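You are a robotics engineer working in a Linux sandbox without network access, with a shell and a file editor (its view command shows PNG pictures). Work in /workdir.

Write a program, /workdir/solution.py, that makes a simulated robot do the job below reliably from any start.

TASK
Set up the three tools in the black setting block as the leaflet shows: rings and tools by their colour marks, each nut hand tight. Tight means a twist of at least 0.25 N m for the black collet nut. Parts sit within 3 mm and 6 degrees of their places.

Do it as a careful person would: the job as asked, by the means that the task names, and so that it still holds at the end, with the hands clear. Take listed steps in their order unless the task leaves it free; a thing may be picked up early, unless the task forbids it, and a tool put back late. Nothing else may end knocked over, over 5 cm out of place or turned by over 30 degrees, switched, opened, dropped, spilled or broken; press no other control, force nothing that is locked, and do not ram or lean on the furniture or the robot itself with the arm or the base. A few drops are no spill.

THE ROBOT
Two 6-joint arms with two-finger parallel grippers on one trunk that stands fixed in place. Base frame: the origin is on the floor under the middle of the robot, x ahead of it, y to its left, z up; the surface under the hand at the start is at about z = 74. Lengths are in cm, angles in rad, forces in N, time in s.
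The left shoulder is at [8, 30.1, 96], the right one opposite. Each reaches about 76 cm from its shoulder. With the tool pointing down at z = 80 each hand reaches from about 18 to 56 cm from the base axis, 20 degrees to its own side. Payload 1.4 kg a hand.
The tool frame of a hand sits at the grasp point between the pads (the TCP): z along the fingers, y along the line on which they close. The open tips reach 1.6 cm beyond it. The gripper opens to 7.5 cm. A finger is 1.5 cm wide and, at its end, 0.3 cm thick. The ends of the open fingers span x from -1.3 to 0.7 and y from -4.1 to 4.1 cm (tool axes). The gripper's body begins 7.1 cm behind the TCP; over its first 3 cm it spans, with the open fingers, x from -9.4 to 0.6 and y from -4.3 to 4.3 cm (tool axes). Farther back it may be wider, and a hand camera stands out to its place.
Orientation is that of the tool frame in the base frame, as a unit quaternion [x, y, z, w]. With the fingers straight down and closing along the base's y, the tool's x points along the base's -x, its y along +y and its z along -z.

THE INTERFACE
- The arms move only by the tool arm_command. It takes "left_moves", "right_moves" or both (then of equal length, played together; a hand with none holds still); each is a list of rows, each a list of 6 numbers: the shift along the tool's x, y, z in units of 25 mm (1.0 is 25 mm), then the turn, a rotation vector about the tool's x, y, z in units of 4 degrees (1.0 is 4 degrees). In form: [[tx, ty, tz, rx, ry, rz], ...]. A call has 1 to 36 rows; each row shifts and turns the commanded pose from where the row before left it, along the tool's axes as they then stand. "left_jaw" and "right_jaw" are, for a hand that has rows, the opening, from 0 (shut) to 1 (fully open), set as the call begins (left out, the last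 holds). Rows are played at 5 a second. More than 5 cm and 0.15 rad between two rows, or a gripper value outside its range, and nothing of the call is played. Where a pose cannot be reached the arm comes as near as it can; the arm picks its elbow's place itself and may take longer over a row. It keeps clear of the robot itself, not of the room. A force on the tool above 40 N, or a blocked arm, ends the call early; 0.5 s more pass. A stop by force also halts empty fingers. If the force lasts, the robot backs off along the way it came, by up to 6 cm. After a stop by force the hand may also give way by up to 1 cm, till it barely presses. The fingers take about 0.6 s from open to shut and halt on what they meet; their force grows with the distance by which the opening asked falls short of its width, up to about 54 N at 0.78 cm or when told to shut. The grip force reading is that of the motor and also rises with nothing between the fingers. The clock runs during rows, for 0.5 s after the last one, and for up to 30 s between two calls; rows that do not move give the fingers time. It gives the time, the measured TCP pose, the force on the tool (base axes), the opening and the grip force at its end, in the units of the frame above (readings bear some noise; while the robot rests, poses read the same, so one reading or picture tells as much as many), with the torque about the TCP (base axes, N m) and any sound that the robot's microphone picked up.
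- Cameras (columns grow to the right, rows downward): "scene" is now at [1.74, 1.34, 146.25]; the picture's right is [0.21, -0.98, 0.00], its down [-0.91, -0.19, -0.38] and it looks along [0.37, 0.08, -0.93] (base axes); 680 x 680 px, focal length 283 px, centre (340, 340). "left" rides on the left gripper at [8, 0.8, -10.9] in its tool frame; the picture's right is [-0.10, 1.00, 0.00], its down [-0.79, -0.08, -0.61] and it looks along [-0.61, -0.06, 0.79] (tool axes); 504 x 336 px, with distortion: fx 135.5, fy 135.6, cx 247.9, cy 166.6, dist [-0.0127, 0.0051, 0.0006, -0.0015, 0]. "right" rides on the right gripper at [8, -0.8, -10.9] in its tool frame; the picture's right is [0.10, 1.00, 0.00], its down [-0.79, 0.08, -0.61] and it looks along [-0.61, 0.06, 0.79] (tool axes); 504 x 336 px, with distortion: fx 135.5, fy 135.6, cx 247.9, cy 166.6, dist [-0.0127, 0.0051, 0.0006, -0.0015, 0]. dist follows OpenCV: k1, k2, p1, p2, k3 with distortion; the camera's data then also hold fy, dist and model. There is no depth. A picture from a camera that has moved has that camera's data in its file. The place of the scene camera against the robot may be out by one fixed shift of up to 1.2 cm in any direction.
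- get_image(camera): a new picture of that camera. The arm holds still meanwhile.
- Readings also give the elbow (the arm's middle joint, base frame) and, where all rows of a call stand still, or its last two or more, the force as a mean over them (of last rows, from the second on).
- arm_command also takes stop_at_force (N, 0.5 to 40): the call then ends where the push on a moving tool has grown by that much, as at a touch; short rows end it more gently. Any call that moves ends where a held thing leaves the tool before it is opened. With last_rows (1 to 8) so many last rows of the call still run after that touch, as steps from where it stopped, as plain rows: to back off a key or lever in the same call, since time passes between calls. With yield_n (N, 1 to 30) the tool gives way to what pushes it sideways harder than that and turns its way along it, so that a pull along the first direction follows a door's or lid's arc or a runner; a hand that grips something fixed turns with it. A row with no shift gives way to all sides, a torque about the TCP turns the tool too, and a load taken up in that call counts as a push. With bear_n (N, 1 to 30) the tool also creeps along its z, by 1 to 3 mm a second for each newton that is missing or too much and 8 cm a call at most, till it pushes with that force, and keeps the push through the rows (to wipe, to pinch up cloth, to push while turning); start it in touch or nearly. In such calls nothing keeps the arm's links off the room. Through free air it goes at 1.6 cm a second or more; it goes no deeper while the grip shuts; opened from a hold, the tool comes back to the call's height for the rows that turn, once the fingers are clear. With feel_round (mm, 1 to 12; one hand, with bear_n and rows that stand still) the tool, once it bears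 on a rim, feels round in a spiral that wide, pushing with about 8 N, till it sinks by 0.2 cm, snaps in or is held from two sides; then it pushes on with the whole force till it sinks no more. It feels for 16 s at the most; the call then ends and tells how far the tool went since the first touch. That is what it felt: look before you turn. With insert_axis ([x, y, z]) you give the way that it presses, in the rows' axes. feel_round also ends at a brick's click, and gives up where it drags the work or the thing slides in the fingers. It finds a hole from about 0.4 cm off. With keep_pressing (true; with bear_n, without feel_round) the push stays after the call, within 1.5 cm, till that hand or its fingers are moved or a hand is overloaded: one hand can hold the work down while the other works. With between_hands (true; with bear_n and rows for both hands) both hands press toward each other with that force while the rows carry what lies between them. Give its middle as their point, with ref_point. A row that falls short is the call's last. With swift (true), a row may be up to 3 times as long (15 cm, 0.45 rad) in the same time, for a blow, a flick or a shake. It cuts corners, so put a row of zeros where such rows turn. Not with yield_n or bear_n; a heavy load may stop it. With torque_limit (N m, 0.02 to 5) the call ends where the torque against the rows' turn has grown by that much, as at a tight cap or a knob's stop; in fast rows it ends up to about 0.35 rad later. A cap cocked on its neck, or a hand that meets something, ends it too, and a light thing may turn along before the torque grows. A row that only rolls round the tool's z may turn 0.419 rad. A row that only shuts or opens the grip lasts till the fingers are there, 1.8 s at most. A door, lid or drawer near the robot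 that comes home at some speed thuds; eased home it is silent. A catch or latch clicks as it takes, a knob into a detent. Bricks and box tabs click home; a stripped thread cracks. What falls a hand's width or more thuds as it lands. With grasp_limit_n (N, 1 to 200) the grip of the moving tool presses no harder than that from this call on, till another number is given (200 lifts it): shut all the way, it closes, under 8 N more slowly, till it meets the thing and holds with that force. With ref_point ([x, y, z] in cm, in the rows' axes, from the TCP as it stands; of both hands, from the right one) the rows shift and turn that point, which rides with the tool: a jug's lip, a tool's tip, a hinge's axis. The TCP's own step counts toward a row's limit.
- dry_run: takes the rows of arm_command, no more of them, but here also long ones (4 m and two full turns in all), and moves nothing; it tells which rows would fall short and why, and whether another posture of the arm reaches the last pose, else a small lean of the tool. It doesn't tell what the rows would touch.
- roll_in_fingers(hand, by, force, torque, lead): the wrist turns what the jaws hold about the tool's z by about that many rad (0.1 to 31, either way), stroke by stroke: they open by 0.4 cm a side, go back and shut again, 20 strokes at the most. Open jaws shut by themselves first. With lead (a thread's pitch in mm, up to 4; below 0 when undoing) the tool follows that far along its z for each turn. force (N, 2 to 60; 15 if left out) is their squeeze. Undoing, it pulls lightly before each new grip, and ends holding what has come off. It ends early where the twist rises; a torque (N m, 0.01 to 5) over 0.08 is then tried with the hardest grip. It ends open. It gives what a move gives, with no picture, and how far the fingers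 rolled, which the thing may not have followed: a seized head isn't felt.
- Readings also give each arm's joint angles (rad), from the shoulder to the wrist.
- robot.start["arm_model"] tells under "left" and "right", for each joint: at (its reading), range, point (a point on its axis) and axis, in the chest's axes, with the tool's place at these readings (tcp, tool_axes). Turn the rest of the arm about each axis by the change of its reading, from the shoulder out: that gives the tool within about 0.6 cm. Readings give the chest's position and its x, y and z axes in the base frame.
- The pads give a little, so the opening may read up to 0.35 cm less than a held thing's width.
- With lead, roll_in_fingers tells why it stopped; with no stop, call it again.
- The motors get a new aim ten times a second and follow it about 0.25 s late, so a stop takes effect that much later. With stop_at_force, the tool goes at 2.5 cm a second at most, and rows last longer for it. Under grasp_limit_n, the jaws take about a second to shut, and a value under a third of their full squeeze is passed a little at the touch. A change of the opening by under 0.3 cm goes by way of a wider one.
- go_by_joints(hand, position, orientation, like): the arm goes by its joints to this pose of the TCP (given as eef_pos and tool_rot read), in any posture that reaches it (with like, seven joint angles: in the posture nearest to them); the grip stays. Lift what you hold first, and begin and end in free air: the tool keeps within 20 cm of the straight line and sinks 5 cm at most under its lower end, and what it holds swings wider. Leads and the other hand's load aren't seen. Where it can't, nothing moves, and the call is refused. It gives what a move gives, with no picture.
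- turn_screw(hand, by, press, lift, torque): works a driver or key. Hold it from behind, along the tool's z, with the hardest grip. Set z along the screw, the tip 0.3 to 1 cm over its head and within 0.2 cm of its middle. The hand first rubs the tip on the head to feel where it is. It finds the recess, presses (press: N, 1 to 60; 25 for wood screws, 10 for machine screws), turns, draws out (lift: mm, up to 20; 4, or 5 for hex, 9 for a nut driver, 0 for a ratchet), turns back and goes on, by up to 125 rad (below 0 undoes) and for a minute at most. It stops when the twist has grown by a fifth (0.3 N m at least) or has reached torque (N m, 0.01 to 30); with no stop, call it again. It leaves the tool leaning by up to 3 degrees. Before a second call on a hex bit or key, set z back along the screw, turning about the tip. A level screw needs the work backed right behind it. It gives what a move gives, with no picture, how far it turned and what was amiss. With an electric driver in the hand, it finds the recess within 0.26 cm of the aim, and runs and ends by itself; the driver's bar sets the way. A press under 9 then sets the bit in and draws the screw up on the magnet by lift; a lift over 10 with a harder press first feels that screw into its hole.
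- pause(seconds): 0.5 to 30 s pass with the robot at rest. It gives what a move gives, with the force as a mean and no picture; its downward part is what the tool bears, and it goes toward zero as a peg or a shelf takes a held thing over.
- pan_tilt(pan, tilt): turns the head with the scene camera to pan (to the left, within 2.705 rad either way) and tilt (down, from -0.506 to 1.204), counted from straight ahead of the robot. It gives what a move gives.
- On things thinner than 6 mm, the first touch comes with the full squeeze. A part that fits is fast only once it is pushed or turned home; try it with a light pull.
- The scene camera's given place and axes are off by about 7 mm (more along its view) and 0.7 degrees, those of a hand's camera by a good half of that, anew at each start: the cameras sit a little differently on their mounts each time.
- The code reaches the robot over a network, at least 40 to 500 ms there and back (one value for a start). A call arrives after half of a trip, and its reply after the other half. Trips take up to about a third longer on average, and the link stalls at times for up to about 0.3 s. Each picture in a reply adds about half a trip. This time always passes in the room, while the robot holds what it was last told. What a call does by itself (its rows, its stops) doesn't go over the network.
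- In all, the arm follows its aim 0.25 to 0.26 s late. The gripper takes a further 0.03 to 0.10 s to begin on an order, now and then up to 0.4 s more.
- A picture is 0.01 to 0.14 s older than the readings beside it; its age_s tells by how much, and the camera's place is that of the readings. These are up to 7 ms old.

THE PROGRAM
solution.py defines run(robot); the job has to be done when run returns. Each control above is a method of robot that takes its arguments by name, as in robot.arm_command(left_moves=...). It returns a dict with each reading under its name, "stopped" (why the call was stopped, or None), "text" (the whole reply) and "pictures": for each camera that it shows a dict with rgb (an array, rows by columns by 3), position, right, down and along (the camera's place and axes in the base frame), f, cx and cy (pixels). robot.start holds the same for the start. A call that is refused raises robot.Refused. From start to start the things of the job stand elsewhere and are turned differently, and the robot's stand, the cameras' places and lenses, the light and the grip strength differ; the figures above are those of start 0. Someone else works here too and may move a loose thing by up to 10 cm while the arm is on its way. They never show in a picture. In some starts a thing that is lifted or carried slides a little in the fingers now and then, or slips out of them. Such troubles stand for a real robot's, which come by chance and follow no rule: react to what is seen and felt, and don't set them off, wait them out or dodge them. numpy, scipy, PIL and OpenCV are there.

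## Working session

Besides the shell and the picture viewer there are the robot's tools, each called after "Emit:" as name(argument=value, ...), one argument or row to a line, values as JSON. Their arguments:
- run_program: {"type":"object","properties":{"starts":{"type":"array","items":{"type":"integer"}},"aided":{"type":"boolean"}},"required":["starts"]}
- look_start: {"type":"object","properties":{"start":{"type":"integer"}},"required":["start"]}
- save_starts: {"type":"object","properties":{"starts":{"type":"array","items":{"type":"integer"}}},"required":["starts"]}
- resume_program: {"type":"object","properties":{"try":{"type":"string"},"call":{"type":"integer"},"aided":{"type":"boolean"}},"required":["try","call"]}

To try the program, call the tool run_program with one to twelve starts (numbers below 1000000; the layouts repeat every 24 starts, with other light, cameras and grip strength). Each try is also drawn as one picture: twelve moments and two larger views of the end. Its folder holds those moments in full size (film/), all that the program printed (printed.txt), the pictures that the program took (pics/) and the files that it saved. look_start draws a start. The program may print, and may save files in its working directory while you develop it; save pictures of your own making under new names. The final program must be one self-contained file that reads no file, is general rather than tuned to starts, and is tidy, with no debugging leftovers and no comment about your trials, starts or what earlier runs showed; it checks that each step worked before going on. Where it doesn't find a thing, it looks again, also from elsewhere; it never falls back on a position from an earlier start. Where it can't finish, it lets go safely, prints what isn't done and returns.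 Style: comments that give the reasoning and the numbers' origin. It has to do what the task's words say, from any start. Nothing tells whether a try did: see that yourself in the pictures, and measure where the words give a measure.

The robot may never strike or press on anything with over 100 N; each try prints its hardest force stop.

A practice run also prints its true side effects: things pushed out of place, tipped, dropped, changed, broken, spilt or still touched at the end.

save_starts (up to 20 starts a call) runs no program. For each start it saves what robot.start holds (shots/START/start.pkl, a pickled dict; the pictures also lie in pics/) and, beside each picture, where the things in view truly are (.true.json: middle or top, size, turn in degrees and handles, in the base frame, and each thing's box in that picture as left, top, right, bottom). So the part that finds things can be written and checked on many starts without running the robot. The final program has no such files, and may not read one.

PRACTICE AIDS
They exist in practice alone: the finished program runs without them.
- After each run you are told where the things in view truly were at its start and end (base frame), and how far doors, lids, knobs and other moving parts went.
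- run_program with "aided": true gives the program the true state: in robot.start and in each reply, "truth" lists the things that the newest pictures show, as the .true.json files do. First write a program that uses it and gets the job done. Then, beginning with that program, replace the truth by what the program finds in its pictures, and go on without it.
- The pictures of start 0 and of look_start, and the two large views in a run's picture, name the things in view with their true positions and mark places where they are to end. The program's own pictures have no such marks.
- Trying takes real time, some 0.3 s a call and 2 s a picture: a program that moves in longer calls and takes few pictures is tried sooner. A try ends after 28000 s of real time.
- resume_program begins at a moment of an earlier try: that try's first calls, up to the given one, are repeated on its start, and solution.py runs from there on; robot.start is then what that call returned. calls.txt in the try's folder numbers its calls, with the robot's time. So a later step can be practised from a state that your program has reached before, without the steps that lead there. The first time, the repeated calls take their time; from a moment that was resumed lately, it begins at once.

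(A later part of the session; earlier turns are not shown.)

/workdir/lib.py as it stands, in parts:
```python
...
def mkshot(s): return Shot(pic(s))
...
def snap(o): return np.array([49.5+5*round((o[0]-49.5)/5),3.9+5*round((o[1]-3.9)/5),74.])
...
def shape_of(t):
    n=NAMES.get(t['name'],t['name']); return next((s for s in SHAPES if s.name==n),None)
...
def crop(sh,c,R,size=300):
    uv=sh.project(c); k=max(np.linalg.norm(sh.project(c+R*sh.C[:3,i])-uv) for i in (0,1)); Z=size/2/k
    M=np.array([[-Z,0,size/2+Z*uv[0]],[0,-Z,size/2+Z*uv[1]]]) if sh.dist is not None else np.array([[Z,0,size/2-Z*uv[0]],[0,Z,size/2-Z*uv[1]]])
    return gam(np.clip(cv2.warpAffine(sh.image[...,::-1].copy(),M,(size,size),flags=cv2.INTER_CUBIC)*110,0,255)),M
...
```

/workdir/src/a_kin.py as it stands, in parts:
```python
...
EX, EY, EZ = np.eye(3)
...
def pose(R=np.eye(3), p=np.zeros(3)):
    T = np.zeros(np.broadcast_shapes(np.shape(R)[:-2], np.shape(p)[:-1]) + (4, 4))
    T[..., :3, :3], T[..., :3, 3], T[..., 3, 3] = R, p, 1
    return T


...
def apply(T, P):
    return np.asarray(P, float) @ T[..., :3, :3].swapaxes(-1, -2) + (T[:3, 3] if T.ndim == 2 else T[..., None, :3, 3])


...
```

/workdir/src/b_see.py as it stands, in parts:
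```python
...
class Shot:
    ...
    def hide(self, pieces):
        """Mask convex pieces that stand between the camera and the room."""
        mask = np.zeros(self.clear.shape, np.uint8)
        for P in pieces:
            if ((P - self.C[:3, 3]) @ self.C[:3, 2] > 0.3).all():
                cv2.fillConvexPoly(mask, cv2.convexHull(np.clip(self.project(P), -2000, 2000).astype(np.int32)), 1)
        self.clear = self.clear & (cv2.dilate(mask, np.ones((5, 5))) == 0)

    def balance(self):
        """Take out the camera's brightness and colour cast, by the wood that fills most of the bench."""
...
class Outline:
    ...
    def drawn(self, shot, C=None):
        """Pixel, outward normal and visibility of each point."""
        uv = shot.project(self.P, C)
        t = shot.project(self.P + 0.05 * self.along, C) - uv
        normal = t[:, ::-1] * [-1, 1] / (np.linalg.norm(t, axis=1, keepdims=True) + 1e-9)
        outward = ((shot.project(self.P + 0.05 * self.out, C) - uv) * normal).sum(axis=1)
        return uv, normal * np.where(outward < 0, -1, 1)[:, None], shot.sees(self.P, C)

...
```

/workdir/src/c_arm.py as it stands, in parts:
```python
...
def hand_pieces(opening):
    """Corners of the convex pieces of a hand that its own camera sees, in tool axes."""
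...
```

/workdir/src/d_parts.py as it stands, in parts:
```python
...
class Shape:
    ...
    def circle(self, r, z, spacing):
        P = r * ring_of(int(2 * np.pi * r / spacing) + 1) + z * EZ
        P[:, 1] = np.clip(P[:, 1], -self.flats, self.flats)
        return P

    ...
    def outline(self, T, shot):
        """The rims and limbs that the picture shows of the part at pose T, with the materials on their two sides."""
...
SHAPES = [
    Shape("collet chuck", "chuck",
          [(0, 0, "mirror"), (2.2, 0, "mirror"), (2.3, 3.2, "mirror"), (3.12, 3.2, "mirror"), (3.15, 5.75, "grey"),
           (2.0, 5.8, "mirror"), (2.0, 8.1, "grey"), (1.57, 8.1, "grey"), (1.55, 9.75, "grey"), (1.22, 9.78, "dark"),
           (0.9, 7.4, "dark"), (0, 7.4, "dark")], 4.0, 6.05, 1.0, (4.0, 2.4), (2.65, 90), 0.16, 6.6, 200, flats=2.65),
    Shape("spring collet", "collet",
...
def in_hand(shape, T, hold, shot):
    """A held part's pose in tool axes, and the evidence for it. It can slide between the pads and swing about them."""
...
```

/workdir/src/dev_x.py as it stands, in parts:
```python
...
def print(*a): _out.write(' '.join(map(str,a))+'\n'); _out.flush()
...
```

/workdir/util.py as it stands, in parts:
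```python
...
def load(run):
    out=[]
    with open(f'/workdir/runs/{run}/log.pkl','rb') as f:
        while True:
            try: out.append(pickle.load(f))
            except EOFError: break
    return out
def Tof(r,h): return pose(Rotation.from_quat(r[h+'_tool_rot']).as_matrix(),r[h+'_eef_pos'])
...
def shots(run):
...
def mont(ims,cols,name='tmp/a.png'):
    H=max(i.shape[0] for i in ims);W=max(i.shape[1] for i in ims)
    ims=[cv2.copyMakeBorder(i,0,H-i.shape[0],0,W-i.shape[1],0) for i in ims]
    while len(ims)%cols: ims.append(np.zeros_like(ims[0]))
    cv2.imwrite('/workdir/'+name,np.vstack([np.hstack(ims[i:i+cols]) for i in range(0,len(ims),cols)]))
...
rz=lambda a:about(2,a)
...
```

View /workdir/runs/018_start35/film.png

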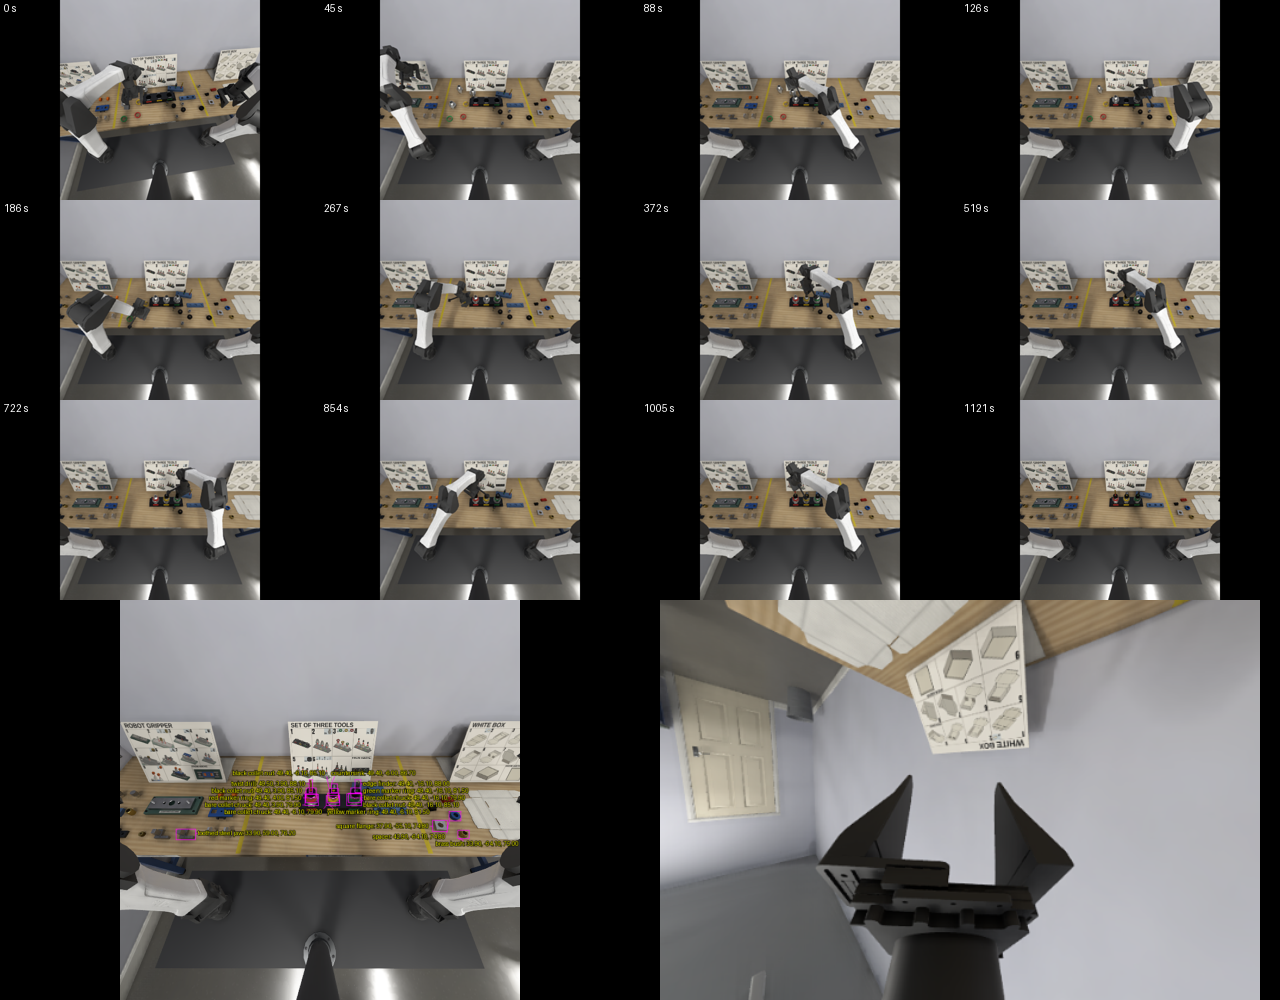

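```bash
cd /workdir && for s in 25 31 32; do echo == $s; cut -c1-220 runs/018_start$s/out.txt | grep -v '^  File\|^    [a-z~^]\|^     *[~^]' | head -70; done; grep "turn Mz\|TIGHT\|##" runs/018_start35/out.txt | cut -c1-200| sed -n '1,32p;66,100p'
```

```text
== 25
Traceback (most recent call last):
numpy.linalg.LinAlgError: SVD did not converge

== 31
  23   30.7 SURVEY origin [58.4  4.4 74. ] lacking [] lying [] cpu 10 mem 363
  23   30.7 FETCH collet chuck [55.06 30.8  74.  ] left lean 25 head 31 cost 0.1 -> red
  26   47.5   seen score 0.59 moved [ 0.1  -0.11  0.  ] true-est [-0.06  0.21  0.01] tilt 0/0 dyaw -1
  27   50.1     at grasp [ 0.02 -0.09  0.12]
  29   54.6   lifted op 3.90 true-est [-0.26  0.07 -0.38] tilt 1/1 dyaw -1
  31   59.3   inhand score 1.25 d [-0.02  0.02 -0.23] swing -0.3 true-est [0.04 0.02 0.02] tilt 1/0 dyaw -2
  33   63.3     crept 1 [-0.02  0.05 -0.09]
  34   64.7     down cmd 2.30 foot [-0.03 -0.01  2.7 ] F [ 2.   0.2 -5. ] true-est [0.02 0.01 0.11] tilt 1/0 dyaw -2
  35   66.4     down cmd 0.70 foot [-0.12 -0.1   0.78] F [-1.   0.9 -6.7] true-est [0.1  0.11 0.13] tilt 1/0 dyaw -2
  36   67.8     down cmd -0.10 foot [-0.12 -0.11  0.26] F [ 0.5  0.4 -5.2] true-est [0.   0.01 0.15] tilt 1/0 dyaw -2
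  39   72.1   PUT true-est [-0.1   0.    0.01] tilt 0/0 dyaw -2
  39   72.1 FETCH collet chuck [68.61 31.58 74.  ] left lean 42 head 14 cost 0.2 -> yellow
  41   76.4     locate share 0.00 [0. 0. 0.] [0. 0. 0.]
  41   76.4   seen score 0.59 moved [ 0.19 -0.09  0.  ] true-est [-0.1   0.21  0.01] tilt 0/0 dyaw 2
  42   78.8     at grasp [-0.01  0.   -0.19]
  44   83.5   lifted op 3.94 true-est [-0.32  0.18 -0.6 ] tilt 1/0 dyaw 2
  46   88.7   inhand score 0.69 d [-0.28  0.33 -0.24] swing -0.3 true-est [ 0.24 -0.32 -0.02] tilt 1/0 dyaw 2
  50   96.5     crept 3 [-0.01  0.03 -0.08]
  51   98.0     down cmd 2.30 foot [ 0.09 -0.22  3.2 ] F [ 1.7  1.3 -1.5] true-est [ 0.23 -0.31  0.01] tilt 0/0 dyaw 2
  56  107.3     crept 4 [-0.04  0.15 -0.17]
  57  108.8     down cmd 2.30 foot [ 0.06 -0.19  3.13] F [-0.7  0.9 -2.3] true-est [ 0.32 -0.32  0.08] tilt 1/0 dyaw 2
  61  116.1     crept 3 [ 0.01  0.02 -0.05]
  62  117.5     down cmd 2.30 foot [-0.29  0.29  2.29] F [ 0.3  0.6 -5.5] true-est [ 0.27 -0.37  0.02] tilt 1/0 dyaw 6
  63  119.2     down cmd 0.70 foot [-0.32  0.29  0.71] F [ 1.2 -0.3 -5.5] true-est [ 0.19 -0.38 -0.  ] tilt 0/0 dyaw 6
  64  120.6     down cmd -0.10 foot [-0.36  0.3   0.51] F [-0.2  0.8  0. ] true-est [ 0.22 -0.39  0.1 ] tilt 0/0 dyaw 6
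  65  122.8     down cmd 0.91 foot [-0.4   0.15  1.06] F [ 2.  -0.7 -5.7] true-est [ 0.24 -0.23 -0.15] tilt 1/1 dyaw 6
  66  124.2     down cmd -0.10 foot [-0.46  0.07  0.85] F [-2.1  3.3  1.6] true-est [ 0.3  -0.15  0.07] tilt 0/1 dyaw 6
  67  126.9     down cmd 1.25 foot [-0.12  0.4   1.07] F [-6.5  2.  -7.1] true-est [ 0.1  -0.47 -0.06] tilt 1/1 dyaw 6
  68  128.5     down cmd -0.10 foot [-0.32  0.38  0.48] F [-2.6  0.4 -2.6] true-est [ 0.17 -0.46  0.03] tilt 0/1 dyaw 6
  69  131.4     down cmd 0.88 foot [-0.48  0.1   1.04] F [-3.1  2.2 -6.2] true-est [ 0.21 -0.19 -0.03] tilt 1/1 dyaw 5
  70  132.8     down cmd -0.10 foot [-0.45  0.12  0.95] F [-1.7  1.7  1.8] true-est [ 0.19 -0.21  0.06] tilt 1/1 dyaw 6
  71  135.8     down cmd 1.35 foot [-0.08  0.46  1.26] F [-9.8  2.8 -6.6] true-est [ 0.02 -0.53 -0.15] tilt 1/1 dyaw 6
  72  137.4     down cmd -0.10 foot [-0.21  0.4   0.76] F [ 1.3 -0.2 -0.3] true-est [ 0.04 -0.49 -0.05] tilt 0/1 dyaw 6
  73  139.3     down cmd 5.23 foot [-0.2   0.43  5.36] F [-2.3  0.9 -9.4] true-est [ 0.13 -0.45 -0.25] tilt 0/1 dyaw 6
Looking again: the collet chuck doesn't go home
  73  139.3 WITHDRAW head pan, tilt: [0.002, 0.998] []
  75  144.0   inhand score 0.75 d [ 0.29 -0.11 -0.05] swing -2.4 true-est [ 0.16 -0.07 -0.06] tilt 0/2 dyaw 5
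  79  152.2     crept 3 [-0.01 -0.   -0.  ]
  80  153.7     down cmd -0.10 foot [ 0.2  -0.1   0.06] F [ 0.4  1.4 -4.8] true-est [ 0.22 -0.02  0.05] tilt 2/0 dyaw 6
  83  157.9   PUT true-est [ 0.2  -0.1   0.01] tilt 0/0 dyaw 6
  86  164.8     locate share 0.89 [-0.71  0.04  0.7 ] [-0.16 -0.14 -0.1 ]
Traceback (most recent call last):
<run_path>.Trouble: the collet chuck doesn't go home

During handling of the above exception, another exception occurred:

Traceback (most recent call last):
numpy.linalg.LinAlgError: SVD did not converge

== 32
  23   30.8 SURVEY origin [ 48.8 -10.6  74. ] lacking [] lying [] cpu 10 mem 361
  23   30.8 FETCH collet chuck [ 34.09 -12.51  74.  ] right lean 18 head 54 cost 0.1 -> green
  26   46.9   seen score 0.02 moved [0.31 0.29 0.  ] true-est [4.5  4.32 0.01] tilt 0/0 dyaw 1
Looking again: the collet chuck isn't where it was seen
  26   46.9 WITHDRAW head pan, tilt: [-0.002, 0.998] []
  29   54.6     locate share 0.84 [-0.44  0.8   0.2 ] [-0.35  0.02 -0.05]
Traceback (most recent call last):
<run_path>.Trouble: the collet chuck isn't where it was seen

During handling of the above exception, another exception occurred:

Traceback (most recent call last):
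numpy.linalg.LinAlgError: SVD did not converge

 215  450.7 TIGHTEN yellow
 219  462.5     turn Mz 0.01 op 4.09 head -60 F [ 0.4 -0.6  2.2] true-est [ 0.   -0.23  2.22] tilt 0/163
 221  476.5     turn Mz 0.05 op 4.07 head -59 F [-2.9 -1.6  1.3] true-est [-0.04 -0.02  1.76] tilt 0/162
 223  490.5     turn Mz 0.06 op 4.07 head -59 F [-4.9 -2.7 -0.3] true-est [-0.02  0.    2.19] tilt 0/162
 225  505.3     turn Mz 0.05 op 4.07 head -59 F [-3.9 -3.1  0.1] true-est [-0.06 -0.02  2.  ] tilt 0/162
 227  519.5     turn Mz 0.09 op 4.07 head -59 F [-4.2 -3.5 -0.4] true-est [ 0.01 -0.13  2.03] tilt 0/162
 229  534.3     turn Mz 0.09 op 4.07 head -59 F [-4.3 -2.3 -0.7] true-est [-0.01 -0.02  1.99] tilt 0/162
 231  549.8     turn Mz 0.01 op 4.07 head -59 F [1.2 1.3 1. ] true-est [ 0.01 -0.11  2.13] tilt 0/163
 233  563.6     turn Mz 0.11 op 4.07 head -59 F [1.3 1.1 0.2] true-est [-0.   -0.1   2.01] tilt 0/162
 235  578.0     turn Mz 0.62 op 4.07 head -56 F [3.8 0.4 2.1] true-est [-0.11 -0.04  2.01] tilt 0/162
 236  579.4     turn Mz -0.10 op 4.07 head -53 F [2.2 0.4 0.1] true-est [-0.09  0.04  2.08] tilt 0/161
 238  585.7     turn Mz 0.00 op 4.05 head 44 F [-4.3 -1.7  0. ] true-est [-0.12  0.02  2.01] tilt 0/162
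 239  586.9     turn Mz 0.13 op 4.05 head 42 F [4.7 0.9 1.3] true-est [-0.08 -0.09  1.98] tilt 0/162
 240  588.0     turn Mz 0.35 op 4.05 head 41 F [2.8 0.3 0.5] true-est [-0.04 -0.12  1.92] tilt 0/162
 241  589.0     turn Mz 0.77 op 4.05 head 40 F [3.7 0.1 0.5] true-est [-0.08 -0.09  1.93] tilt 0/162
 242  590.5     turn Mz -0.12 op 4.05 head 44 F [-4.7 -1.8 -0.7] true-est [-0.08 -0.12  1.96] tilt 0/162
 244  594.2   TIGHT after 1538 true-est [-0.1  0.  -0. ] tilt 0/0
 261  626.2 TIGHTEN green
 265  636.3     turn Mz 0.02 op 4.07 head -69 F [4.4 2.  2.5] true-est [-0.11 -0.05  2.37] tilt 0/170
 267  650.5     turn Mz 0.04 op 4.07 head -70 F [4.  3.  1.4] true-est [-0.03 -0.09  2.14] tilt 0/170
 269  665.2     turn Mz 0.10 op 4.07 head -69 F [3.9 1.6 0.1] true-est [-0.11 -0.1   2.27] tilt 0/170
 271  679.6     turn Mz 0.09 op 4.07 head -69 F [3.7 1.2 0.6] true-est [-0.18 -0.05  2.1 ] tilt 1/170
 273  693.9     turn Mz 0.04 op 4.07 head -69 F [1.6 0.7 0. ] true-est [-0.02 -0.05  2.22] tilt 0/170
 275  708.5     turn Mz 0.08 op 4.07 head -69 F [2.1 1.2 0.3] true-est [-0.03 -0.05  2.2 ] tilt 0/170
 277  722.4     turn Mz 0.08 op 4.07 head -69 F [ 0.6  1.4 -0.7] true-est [-0.06 -0.06  2.24] tilt 0/170
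 279  737.0     turn Mz 0.09 op 4.07 head -69 F [ 1.5  0.5 -1.6] true-est [-0.03 -0.05  2.23] tilt 0/170
 281  751.2     turn Mz 0.42 op 4.09 head -67 F [ 1.7  0.4 -2.7] true-est [ 0.02 -0.17  2.15] tilt 0/170
 282  752.7     turn Mz -0.09 op 4.09 head -63 F [-3.7 -1.2  0.5] true-est [ 0.02 -0.29  2.12] tilt 0/170
 284  758.8     turn Mz -0.03 op 4.07 head 34 F [-3.7 -1.4  0. ] true-est [-0.17 -0.1   1.92] tilt 0/170
 285  759.9     turn Mz 0.13 op 4.07 head 32 F [ 3.4  1.4 -1.3] true-est [-0.16 -0.12  1.96] tilt 0/170
 286  760.9     turn Mz 0.27 op 4.07 head 31 F [ 3.5  1.6 -1.2] true-est [-0.15  0.    1.97] tilt 0/170
 287  762.0     turn Mz 0.62 op 4.07 head 30 F [-1.2 -1.  -3. ] true-est [-0.14 -0.01  1.96] tilt 0/170
 407 1095.3 TIGHTEN yellow
 411 1103.6     turn Mz 0.00 op 4.05 head 19 F [-3.7 -2.1  2.4] true-est [-0.47 -0.23  1.64] tilt 0/138
 412 1104.7     turn Mz 0.12 op 4.05 head 17 F [-2.  -1.6  0.3] true-est [-0.46 -0.22  1.57] tilt 0/137
 413 1105.7     turn Mz 0.51 op 4.05 head 16 F [-1.8 -4.2  0.7] true-est [-0.44 -0.17  1.63] tilt 0/137
 414 1106.8     turn Mz 0.78 op 4.05 head 14 F [-0.5 -3.   0.2] true-est [-0.43 -0.18  1.59] tilt 0/137
 415 1108.3     turn Mz -0.09 op 4.05 head 18 F [ 2.5  2.4 -1.9] true-est [-0.43 -0.19  1.56] tilt 0/137
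 417 1112.0   TIGHT after 1543 true-est [-0.1  0.  -0. ] tilt 0/0
```

```bash
cd /workdir && cat > t22.py <<'EOF'
from lib import *
run=sys.argv[1]; a,b=int(sys.argv[2]),int(sys.argv[3]); hand=sys.argv[4]
for n,name,k,r in load(run):
    if a<=n<=b and 'truth' in r and hand+'_eef_pos' in r:
        T=Tof(r,hand); t=min(r['truth'],key=lambda t:np.linalg.norm(np.array(t['centre'])-T[:3,3]))
        print(n,name,t['name'],t['centre'],'yaw',t['yaw'],'tilt',t['tilt'],'rel',np.array(t['centre'])-T[:3,3],'head %.1f'%np.degrees(np.arctan2(-T[0,1],T[1,1])),'op',r[hand+'_opening'],r[hand+'_grip_force'],r.get('heard'))
print(t)
EOF
python3 t22.py 018_start31 42 73 left
```

```text
42 arm_command bare collet chuck [69.8, 31.2, 78.9] yaw 155.0 tilt 0 rel [ 0.33  0.39 -3.6 ] head 13.5 op 6.02 0.0 None
43 arm_command bare collet chuck [69.8, 31.2, 78.9] yaw 155.0 tilt 0 rel [ 0.31  0.48 -3.42] head 13.5 op 3.94 51.8 None
44 arm_command bare collet chuck [69.6, 31.1, 83.3] yaw 155.0 tilt 1 rel [ 0.18  0.37 -3.89] head 13.4 op 3.94 51.8 None
45 arm_command bare collet chuck [59.2, 4.0, 84.6] yaw 92.0 tilt 1 rel [ 0.08  0.48 -3.66] head -49.6 op 3.94 52.7 None
47 arm_command bare collet chuck [60.1, 3.4, 84.6] yaw 92.0 tilt 1 rel [ 0.17  0.42 -3.56] head -49.7 op 3.94 52.3 None
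48 arm_command bare collet chuck [59.5, 3.7, 82.7] yaw 92.0 tilt 1 rel [ 0.11  0.48 -3.51] head -49.7 op 3.94 51.9 None
49 arm_command bare collet chuck [59.7, 3.5, 83.1] yaw 92.0 tilt 1 rel [ 0.1   0.45 -3.58] head -50.0 op 3.94 51.9 None
50 arm_command bare collet chuck [59.8, 3.5, 83.2] yaw 92.0 tilt 1 rel [ 0.17  0.4  -3.56] head -49.7 op 3.94 52.2 None
51 arm_command bare collet chuck [59.8, 3.4, 83.1] yaw 92.0 tilt 0 rel [ 0.12  0.45 -3.52] head -49.4 op 3.94 52.1 None
52 arm_command bare collet chuck [59.4, 3.5, 83.3] yaw 92.0 tilt 1 rel [ 0.03  0.43 -3.71] head -49.5 op 3.94 51.3 None
53 arm_command bare collet chuck [60.0, 3.3, 83.7] yaw 92.0 tilt 1 rel [ 0.18  0.42 -3.6 ] head -50.2 op 3.94 52.5 None
54 arm_command bare collet chuck [59.8, 3.3, 83.1] yaw 92.0 tilt 1 rel [ 0.17  0.4  -3.54] head -49.6 op 3.94 52.2 None
55 arm_command bare collet chuck [59.9, 3.5, 83.1] yaw 92.0 tilt 1 rel [ 0.14  0.44 -3.57] head -49.6 op 3.94 52.2 None
56 arm_command bare collet chuck [59.9, 3.5, 83.2] yaw 92.0 tilt 1 rel [ 0.16  0.48 -3.5 ] head -49.3 op 3.94 52.2 None
57 arm_command bare collet chuck [59.9, 3.4, 83.1] yaw 92.0 tilt 1 rel [ 0.18  0.49 -3.51] head -49.8 op 3.94 52.2 None
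58 arm_command bare collet chuck [59.7, 3.4, 83.1] yaw 92.0 tilt 1 rel [-0.04  0.06 -3.75] head -49.6 op 3.94 51.8 None
59 arm_command bare collet chuck [59.9, 3.9, 83.7] yaw 92.0 tilt 0 rel [ 0.19  0.41 -3.59] head -49.8 op 3.94 52.1 None
60 arm_command bare collet chuck [59.6, 3.7, 83.3] yaw 92.0 tilt 1 rel [ 0.14  0.48 -3.55] head -49.8 op 3.94 52.9 None
61 arm_command bare collet chuck [59.7, 3.6, 83.3] yaw 92.0 tilt 0 rel [ 0.17  0.36 -3.56] head -49.7 op 3.94 52.0 None
62 arm_command bare collet chuck [59.5, 3.8, 82.2] yaw 96.0 tilt 1 rel [ 0.12  0.51 -3.59] head -49.6 op 3.9 51.8 None
63 arm_command bare collet chuck [59.4, 3.8, 80.6] yaw 96.0 tilt 0 rel [ 0.02  0.49 -3.59] head -49.6 op 3.9 52.1 None
64 arm_command bare collet chuck [59.4, 3.8, 80.5] yaw 96.0 tilt 0 rel [ 0.07  0.51 -3.51] head -49.6 op 3.9 52.4 None
65 arm_command bare collet chuck [59.4, 3.8, 80.8] yaw 105.0 tilt 1 rel [ 0.06  0.56 -3.79] head -40.5 op 3.9 52.0 None
66 arm_command bare collet chuck [59.4, 3.8, 80.8] yaw 105.0 tilt 0 rel [ 0.09  0.57 -3.57] head -40.3 op 3.9 51.6 None
67 arm_command bare collet chuck [59.5, 3.8, 80.9] yaw 86.0 tilt 1 rel [-0.07  0.16 -3.51] head -59.3 op 3.9 52.3 None
68 arm_command bare collet chuck [59.4, 3.8, 80.4] yaw 86.0 tilt 0 rel [-0.13  0.23 -3.5 ] head -59.6 op 3.9 52.2 None
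69 arm_command bare collet chuck [59.3, 3.8, 80.9] yaw 110.0 tilt 1 rel [ 0.01  0.47 -3.72] head -34.9 op 3.9 52.3 None
70 arm_command bare collet chuck [59.3, 3.8, 80.9] yaw 111.0 tilt 1 rel [ 0.07  0.55 -3.56] head -34.8 op 3.9 52.3 None
71 arm_command bare collet chuck [59.5, 3.8, 81.0] yaw 81.0 tilt 1 rel [-0.2   0.16 -3.52] head -64.5 op 3.9 52.4 None
72 arm_command bare collet chuck [59.4, 3.8, 80.6] yaw 81.0 tilt 0 rel [-0.2   0.21 -3.4 ] head -64.5 op 3.9 51.6 None
73 arm_command bare collet chuck [59.5, 3.9, 85.0] yaw 82.0 tilt 0 rel [-0.17  0.09 -3.65] head -63.9 op 3.9 52.3 None
{'name': 'bare collet chuck', 'centre': [59.5, 3.9, 85.0], 'size': [6.3, 5.3, 9.8], 'yaw': 82.0, 'tilt': 0, 'foot_top_z': [80.1, 89.9]}
```

```bash
cd /workdir && cat >> lib.py <<'EOF'
def looks(run):
    """the program's own looks: calibrated shots with T, hold, held, truth (in the program's frame)"""
    notes={n:k for n,name,k,r in load(run) if name=='note' and 'C' in k}; out=[]
    for s in shots(run):
        if s['n'] in notes and s['cam']!='scene':
            k=notes[s['n']]; sh=mkshot(s); sh.C=k['C']; sh.T=k['T']; sh.hide(apply(k['T'],P) for P in hand_pieces(k['opening'])); sh.balance()
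            sh.k=k; sh.n=s['n']; sh.off=snap(k['origin'])-k['origin']; sh.truth=s['truth']; sh.run=run; sh.q=s['q']; out.append(sh)
    return out
def true_pose(sh,shape,T):
    c=apply(T,shape.height/2*EZ); t=min((t for t in sh.truth if shape_of(t) is shape),key=lambda t:np.linalg.norm(t['centre']-sh.off-c))
    return pose(rz(np.radians(t['yaw'])),t['centre']-sh.off-shape.height/2*EZ),t
def dots(sh,os,c,R,size=300,txt=''):
    im,M=crop(sh,c,R,size)
    for o,col in zip(os,[(255,0,255),(255,255,0),(0,255,0)]):
        uv,n,ok=o.drawn(sh); uv=uv@M[:,:2].T+M[:,2]
        for u in uv[ok]: cv2.circle(im,tuple((u*16).astype(int)),16,col,-1,cv2.LINE_AA,4)
    cv2.putText(im,txt,(2,12),0,.45,(0,255,255)); return im
SH={s.name:s for s in SHAPES}
EOF
cat > t23.py <<'EOF'
from lib import *
ims=[]
for run in sys.argv[1:]:
  for sh in looks(run):
    if sh.k['held']:
        s=SH[sh.k['held']]; T0=sh.T@sh.k['hold']; Tt,t=true_pose(sh,s,T0); h,sc=in_hand(s,sh.T,sh.k['hold'],sh)
        print(sh.n,s.name,'prior err',T0[:3,3]-Tt[:3,3],'fit err',(sh.T@h)[:3,3]-Tt[:3,3],t['tilt'])
        ims.append(dots(sh,[s.outline(Tt,sh)[0],s.outline(sh.T@h,sh)[0]],apply(Tt,s.height/2*EZ),max(s.height*.62,s.radius*1.6),390,'%d %s'%(sh.n,s.name)))
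mont(ims[:16],4)
EOF
python3 t23.py 018_start35 018_start31
```

```text
31 collet chuck prior err [-0.101 -0.118  0.087] fit err [ 0.014 -0.118 -0.018] 1
47 collet chuck prior err [-0.219 -0.105  0.137] fit err [-0.085  0.009 -0.019] 2
74 collet chuck prior err [ 0.02  -0.086 -0.016] fit err [ 0.054 -0.086 -0.104] 1
92 red ring prior err [ 0.058 -0.073 -0.073] fit err [ 0.017 -0.049 -0.19 ] 0
112 green ring prior err [-0.071  0.071  0.021] fit err [-0.082  0.069 -0.039] 0
128 yellow ring prior err [ 0.08  -0.083 -0.108] fit err [ 0.073 -0.076 -0.196] 1
146 spring collet prior err [ 0.058 -0.078  0.008] fit err [-0.342  0.146  0.332] 0
174 spring collet prior err [-0.061 -0.021 -0.061] fit err [-0.014 -0.004 -0.073] 1
188 spring collet prior err [-0.081  0.054 -0.061] fit err [-0.04   0.061 -0.084] 0
205 collet nut prior err [-0.028  0.04  -0.057] fit err [ 0.306  0.162 -0.273] 0
251 collet nut prior err [ 0.026  0.047 -0.037] fit err [ 0.009  0.044 -0.09 ] 1
297 collet nut prior err [0.042 0.074 0.425] fit err [ 0.473  0.33  -0.389] 1
345 countersink prior err [-0.234 -0.106  0.379] fit err [-0.1   -0.056 -0.204] 1
361 twist drill prior err [ 0.387  0.21  -0.564] fit err [ 0.109  0.055 -0.069] 1
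377 edge finder prior err [-0.056 -0.002 -0.073] fit err [-0.024  0.004 -0.021] 1
31 collet chuck prior err [-0.009 -0.02   0.212] fit err [-0.028 -0.003 -0.015] 1
46 collet chuck prior err [0.013 0.001 0.263] fit err [-0.279  0.344 -0.   ] 1
75 collet chuck prior err [-0.263  0.106  0.114] fit err [ 0.026 -0.001  0.066] 0
```

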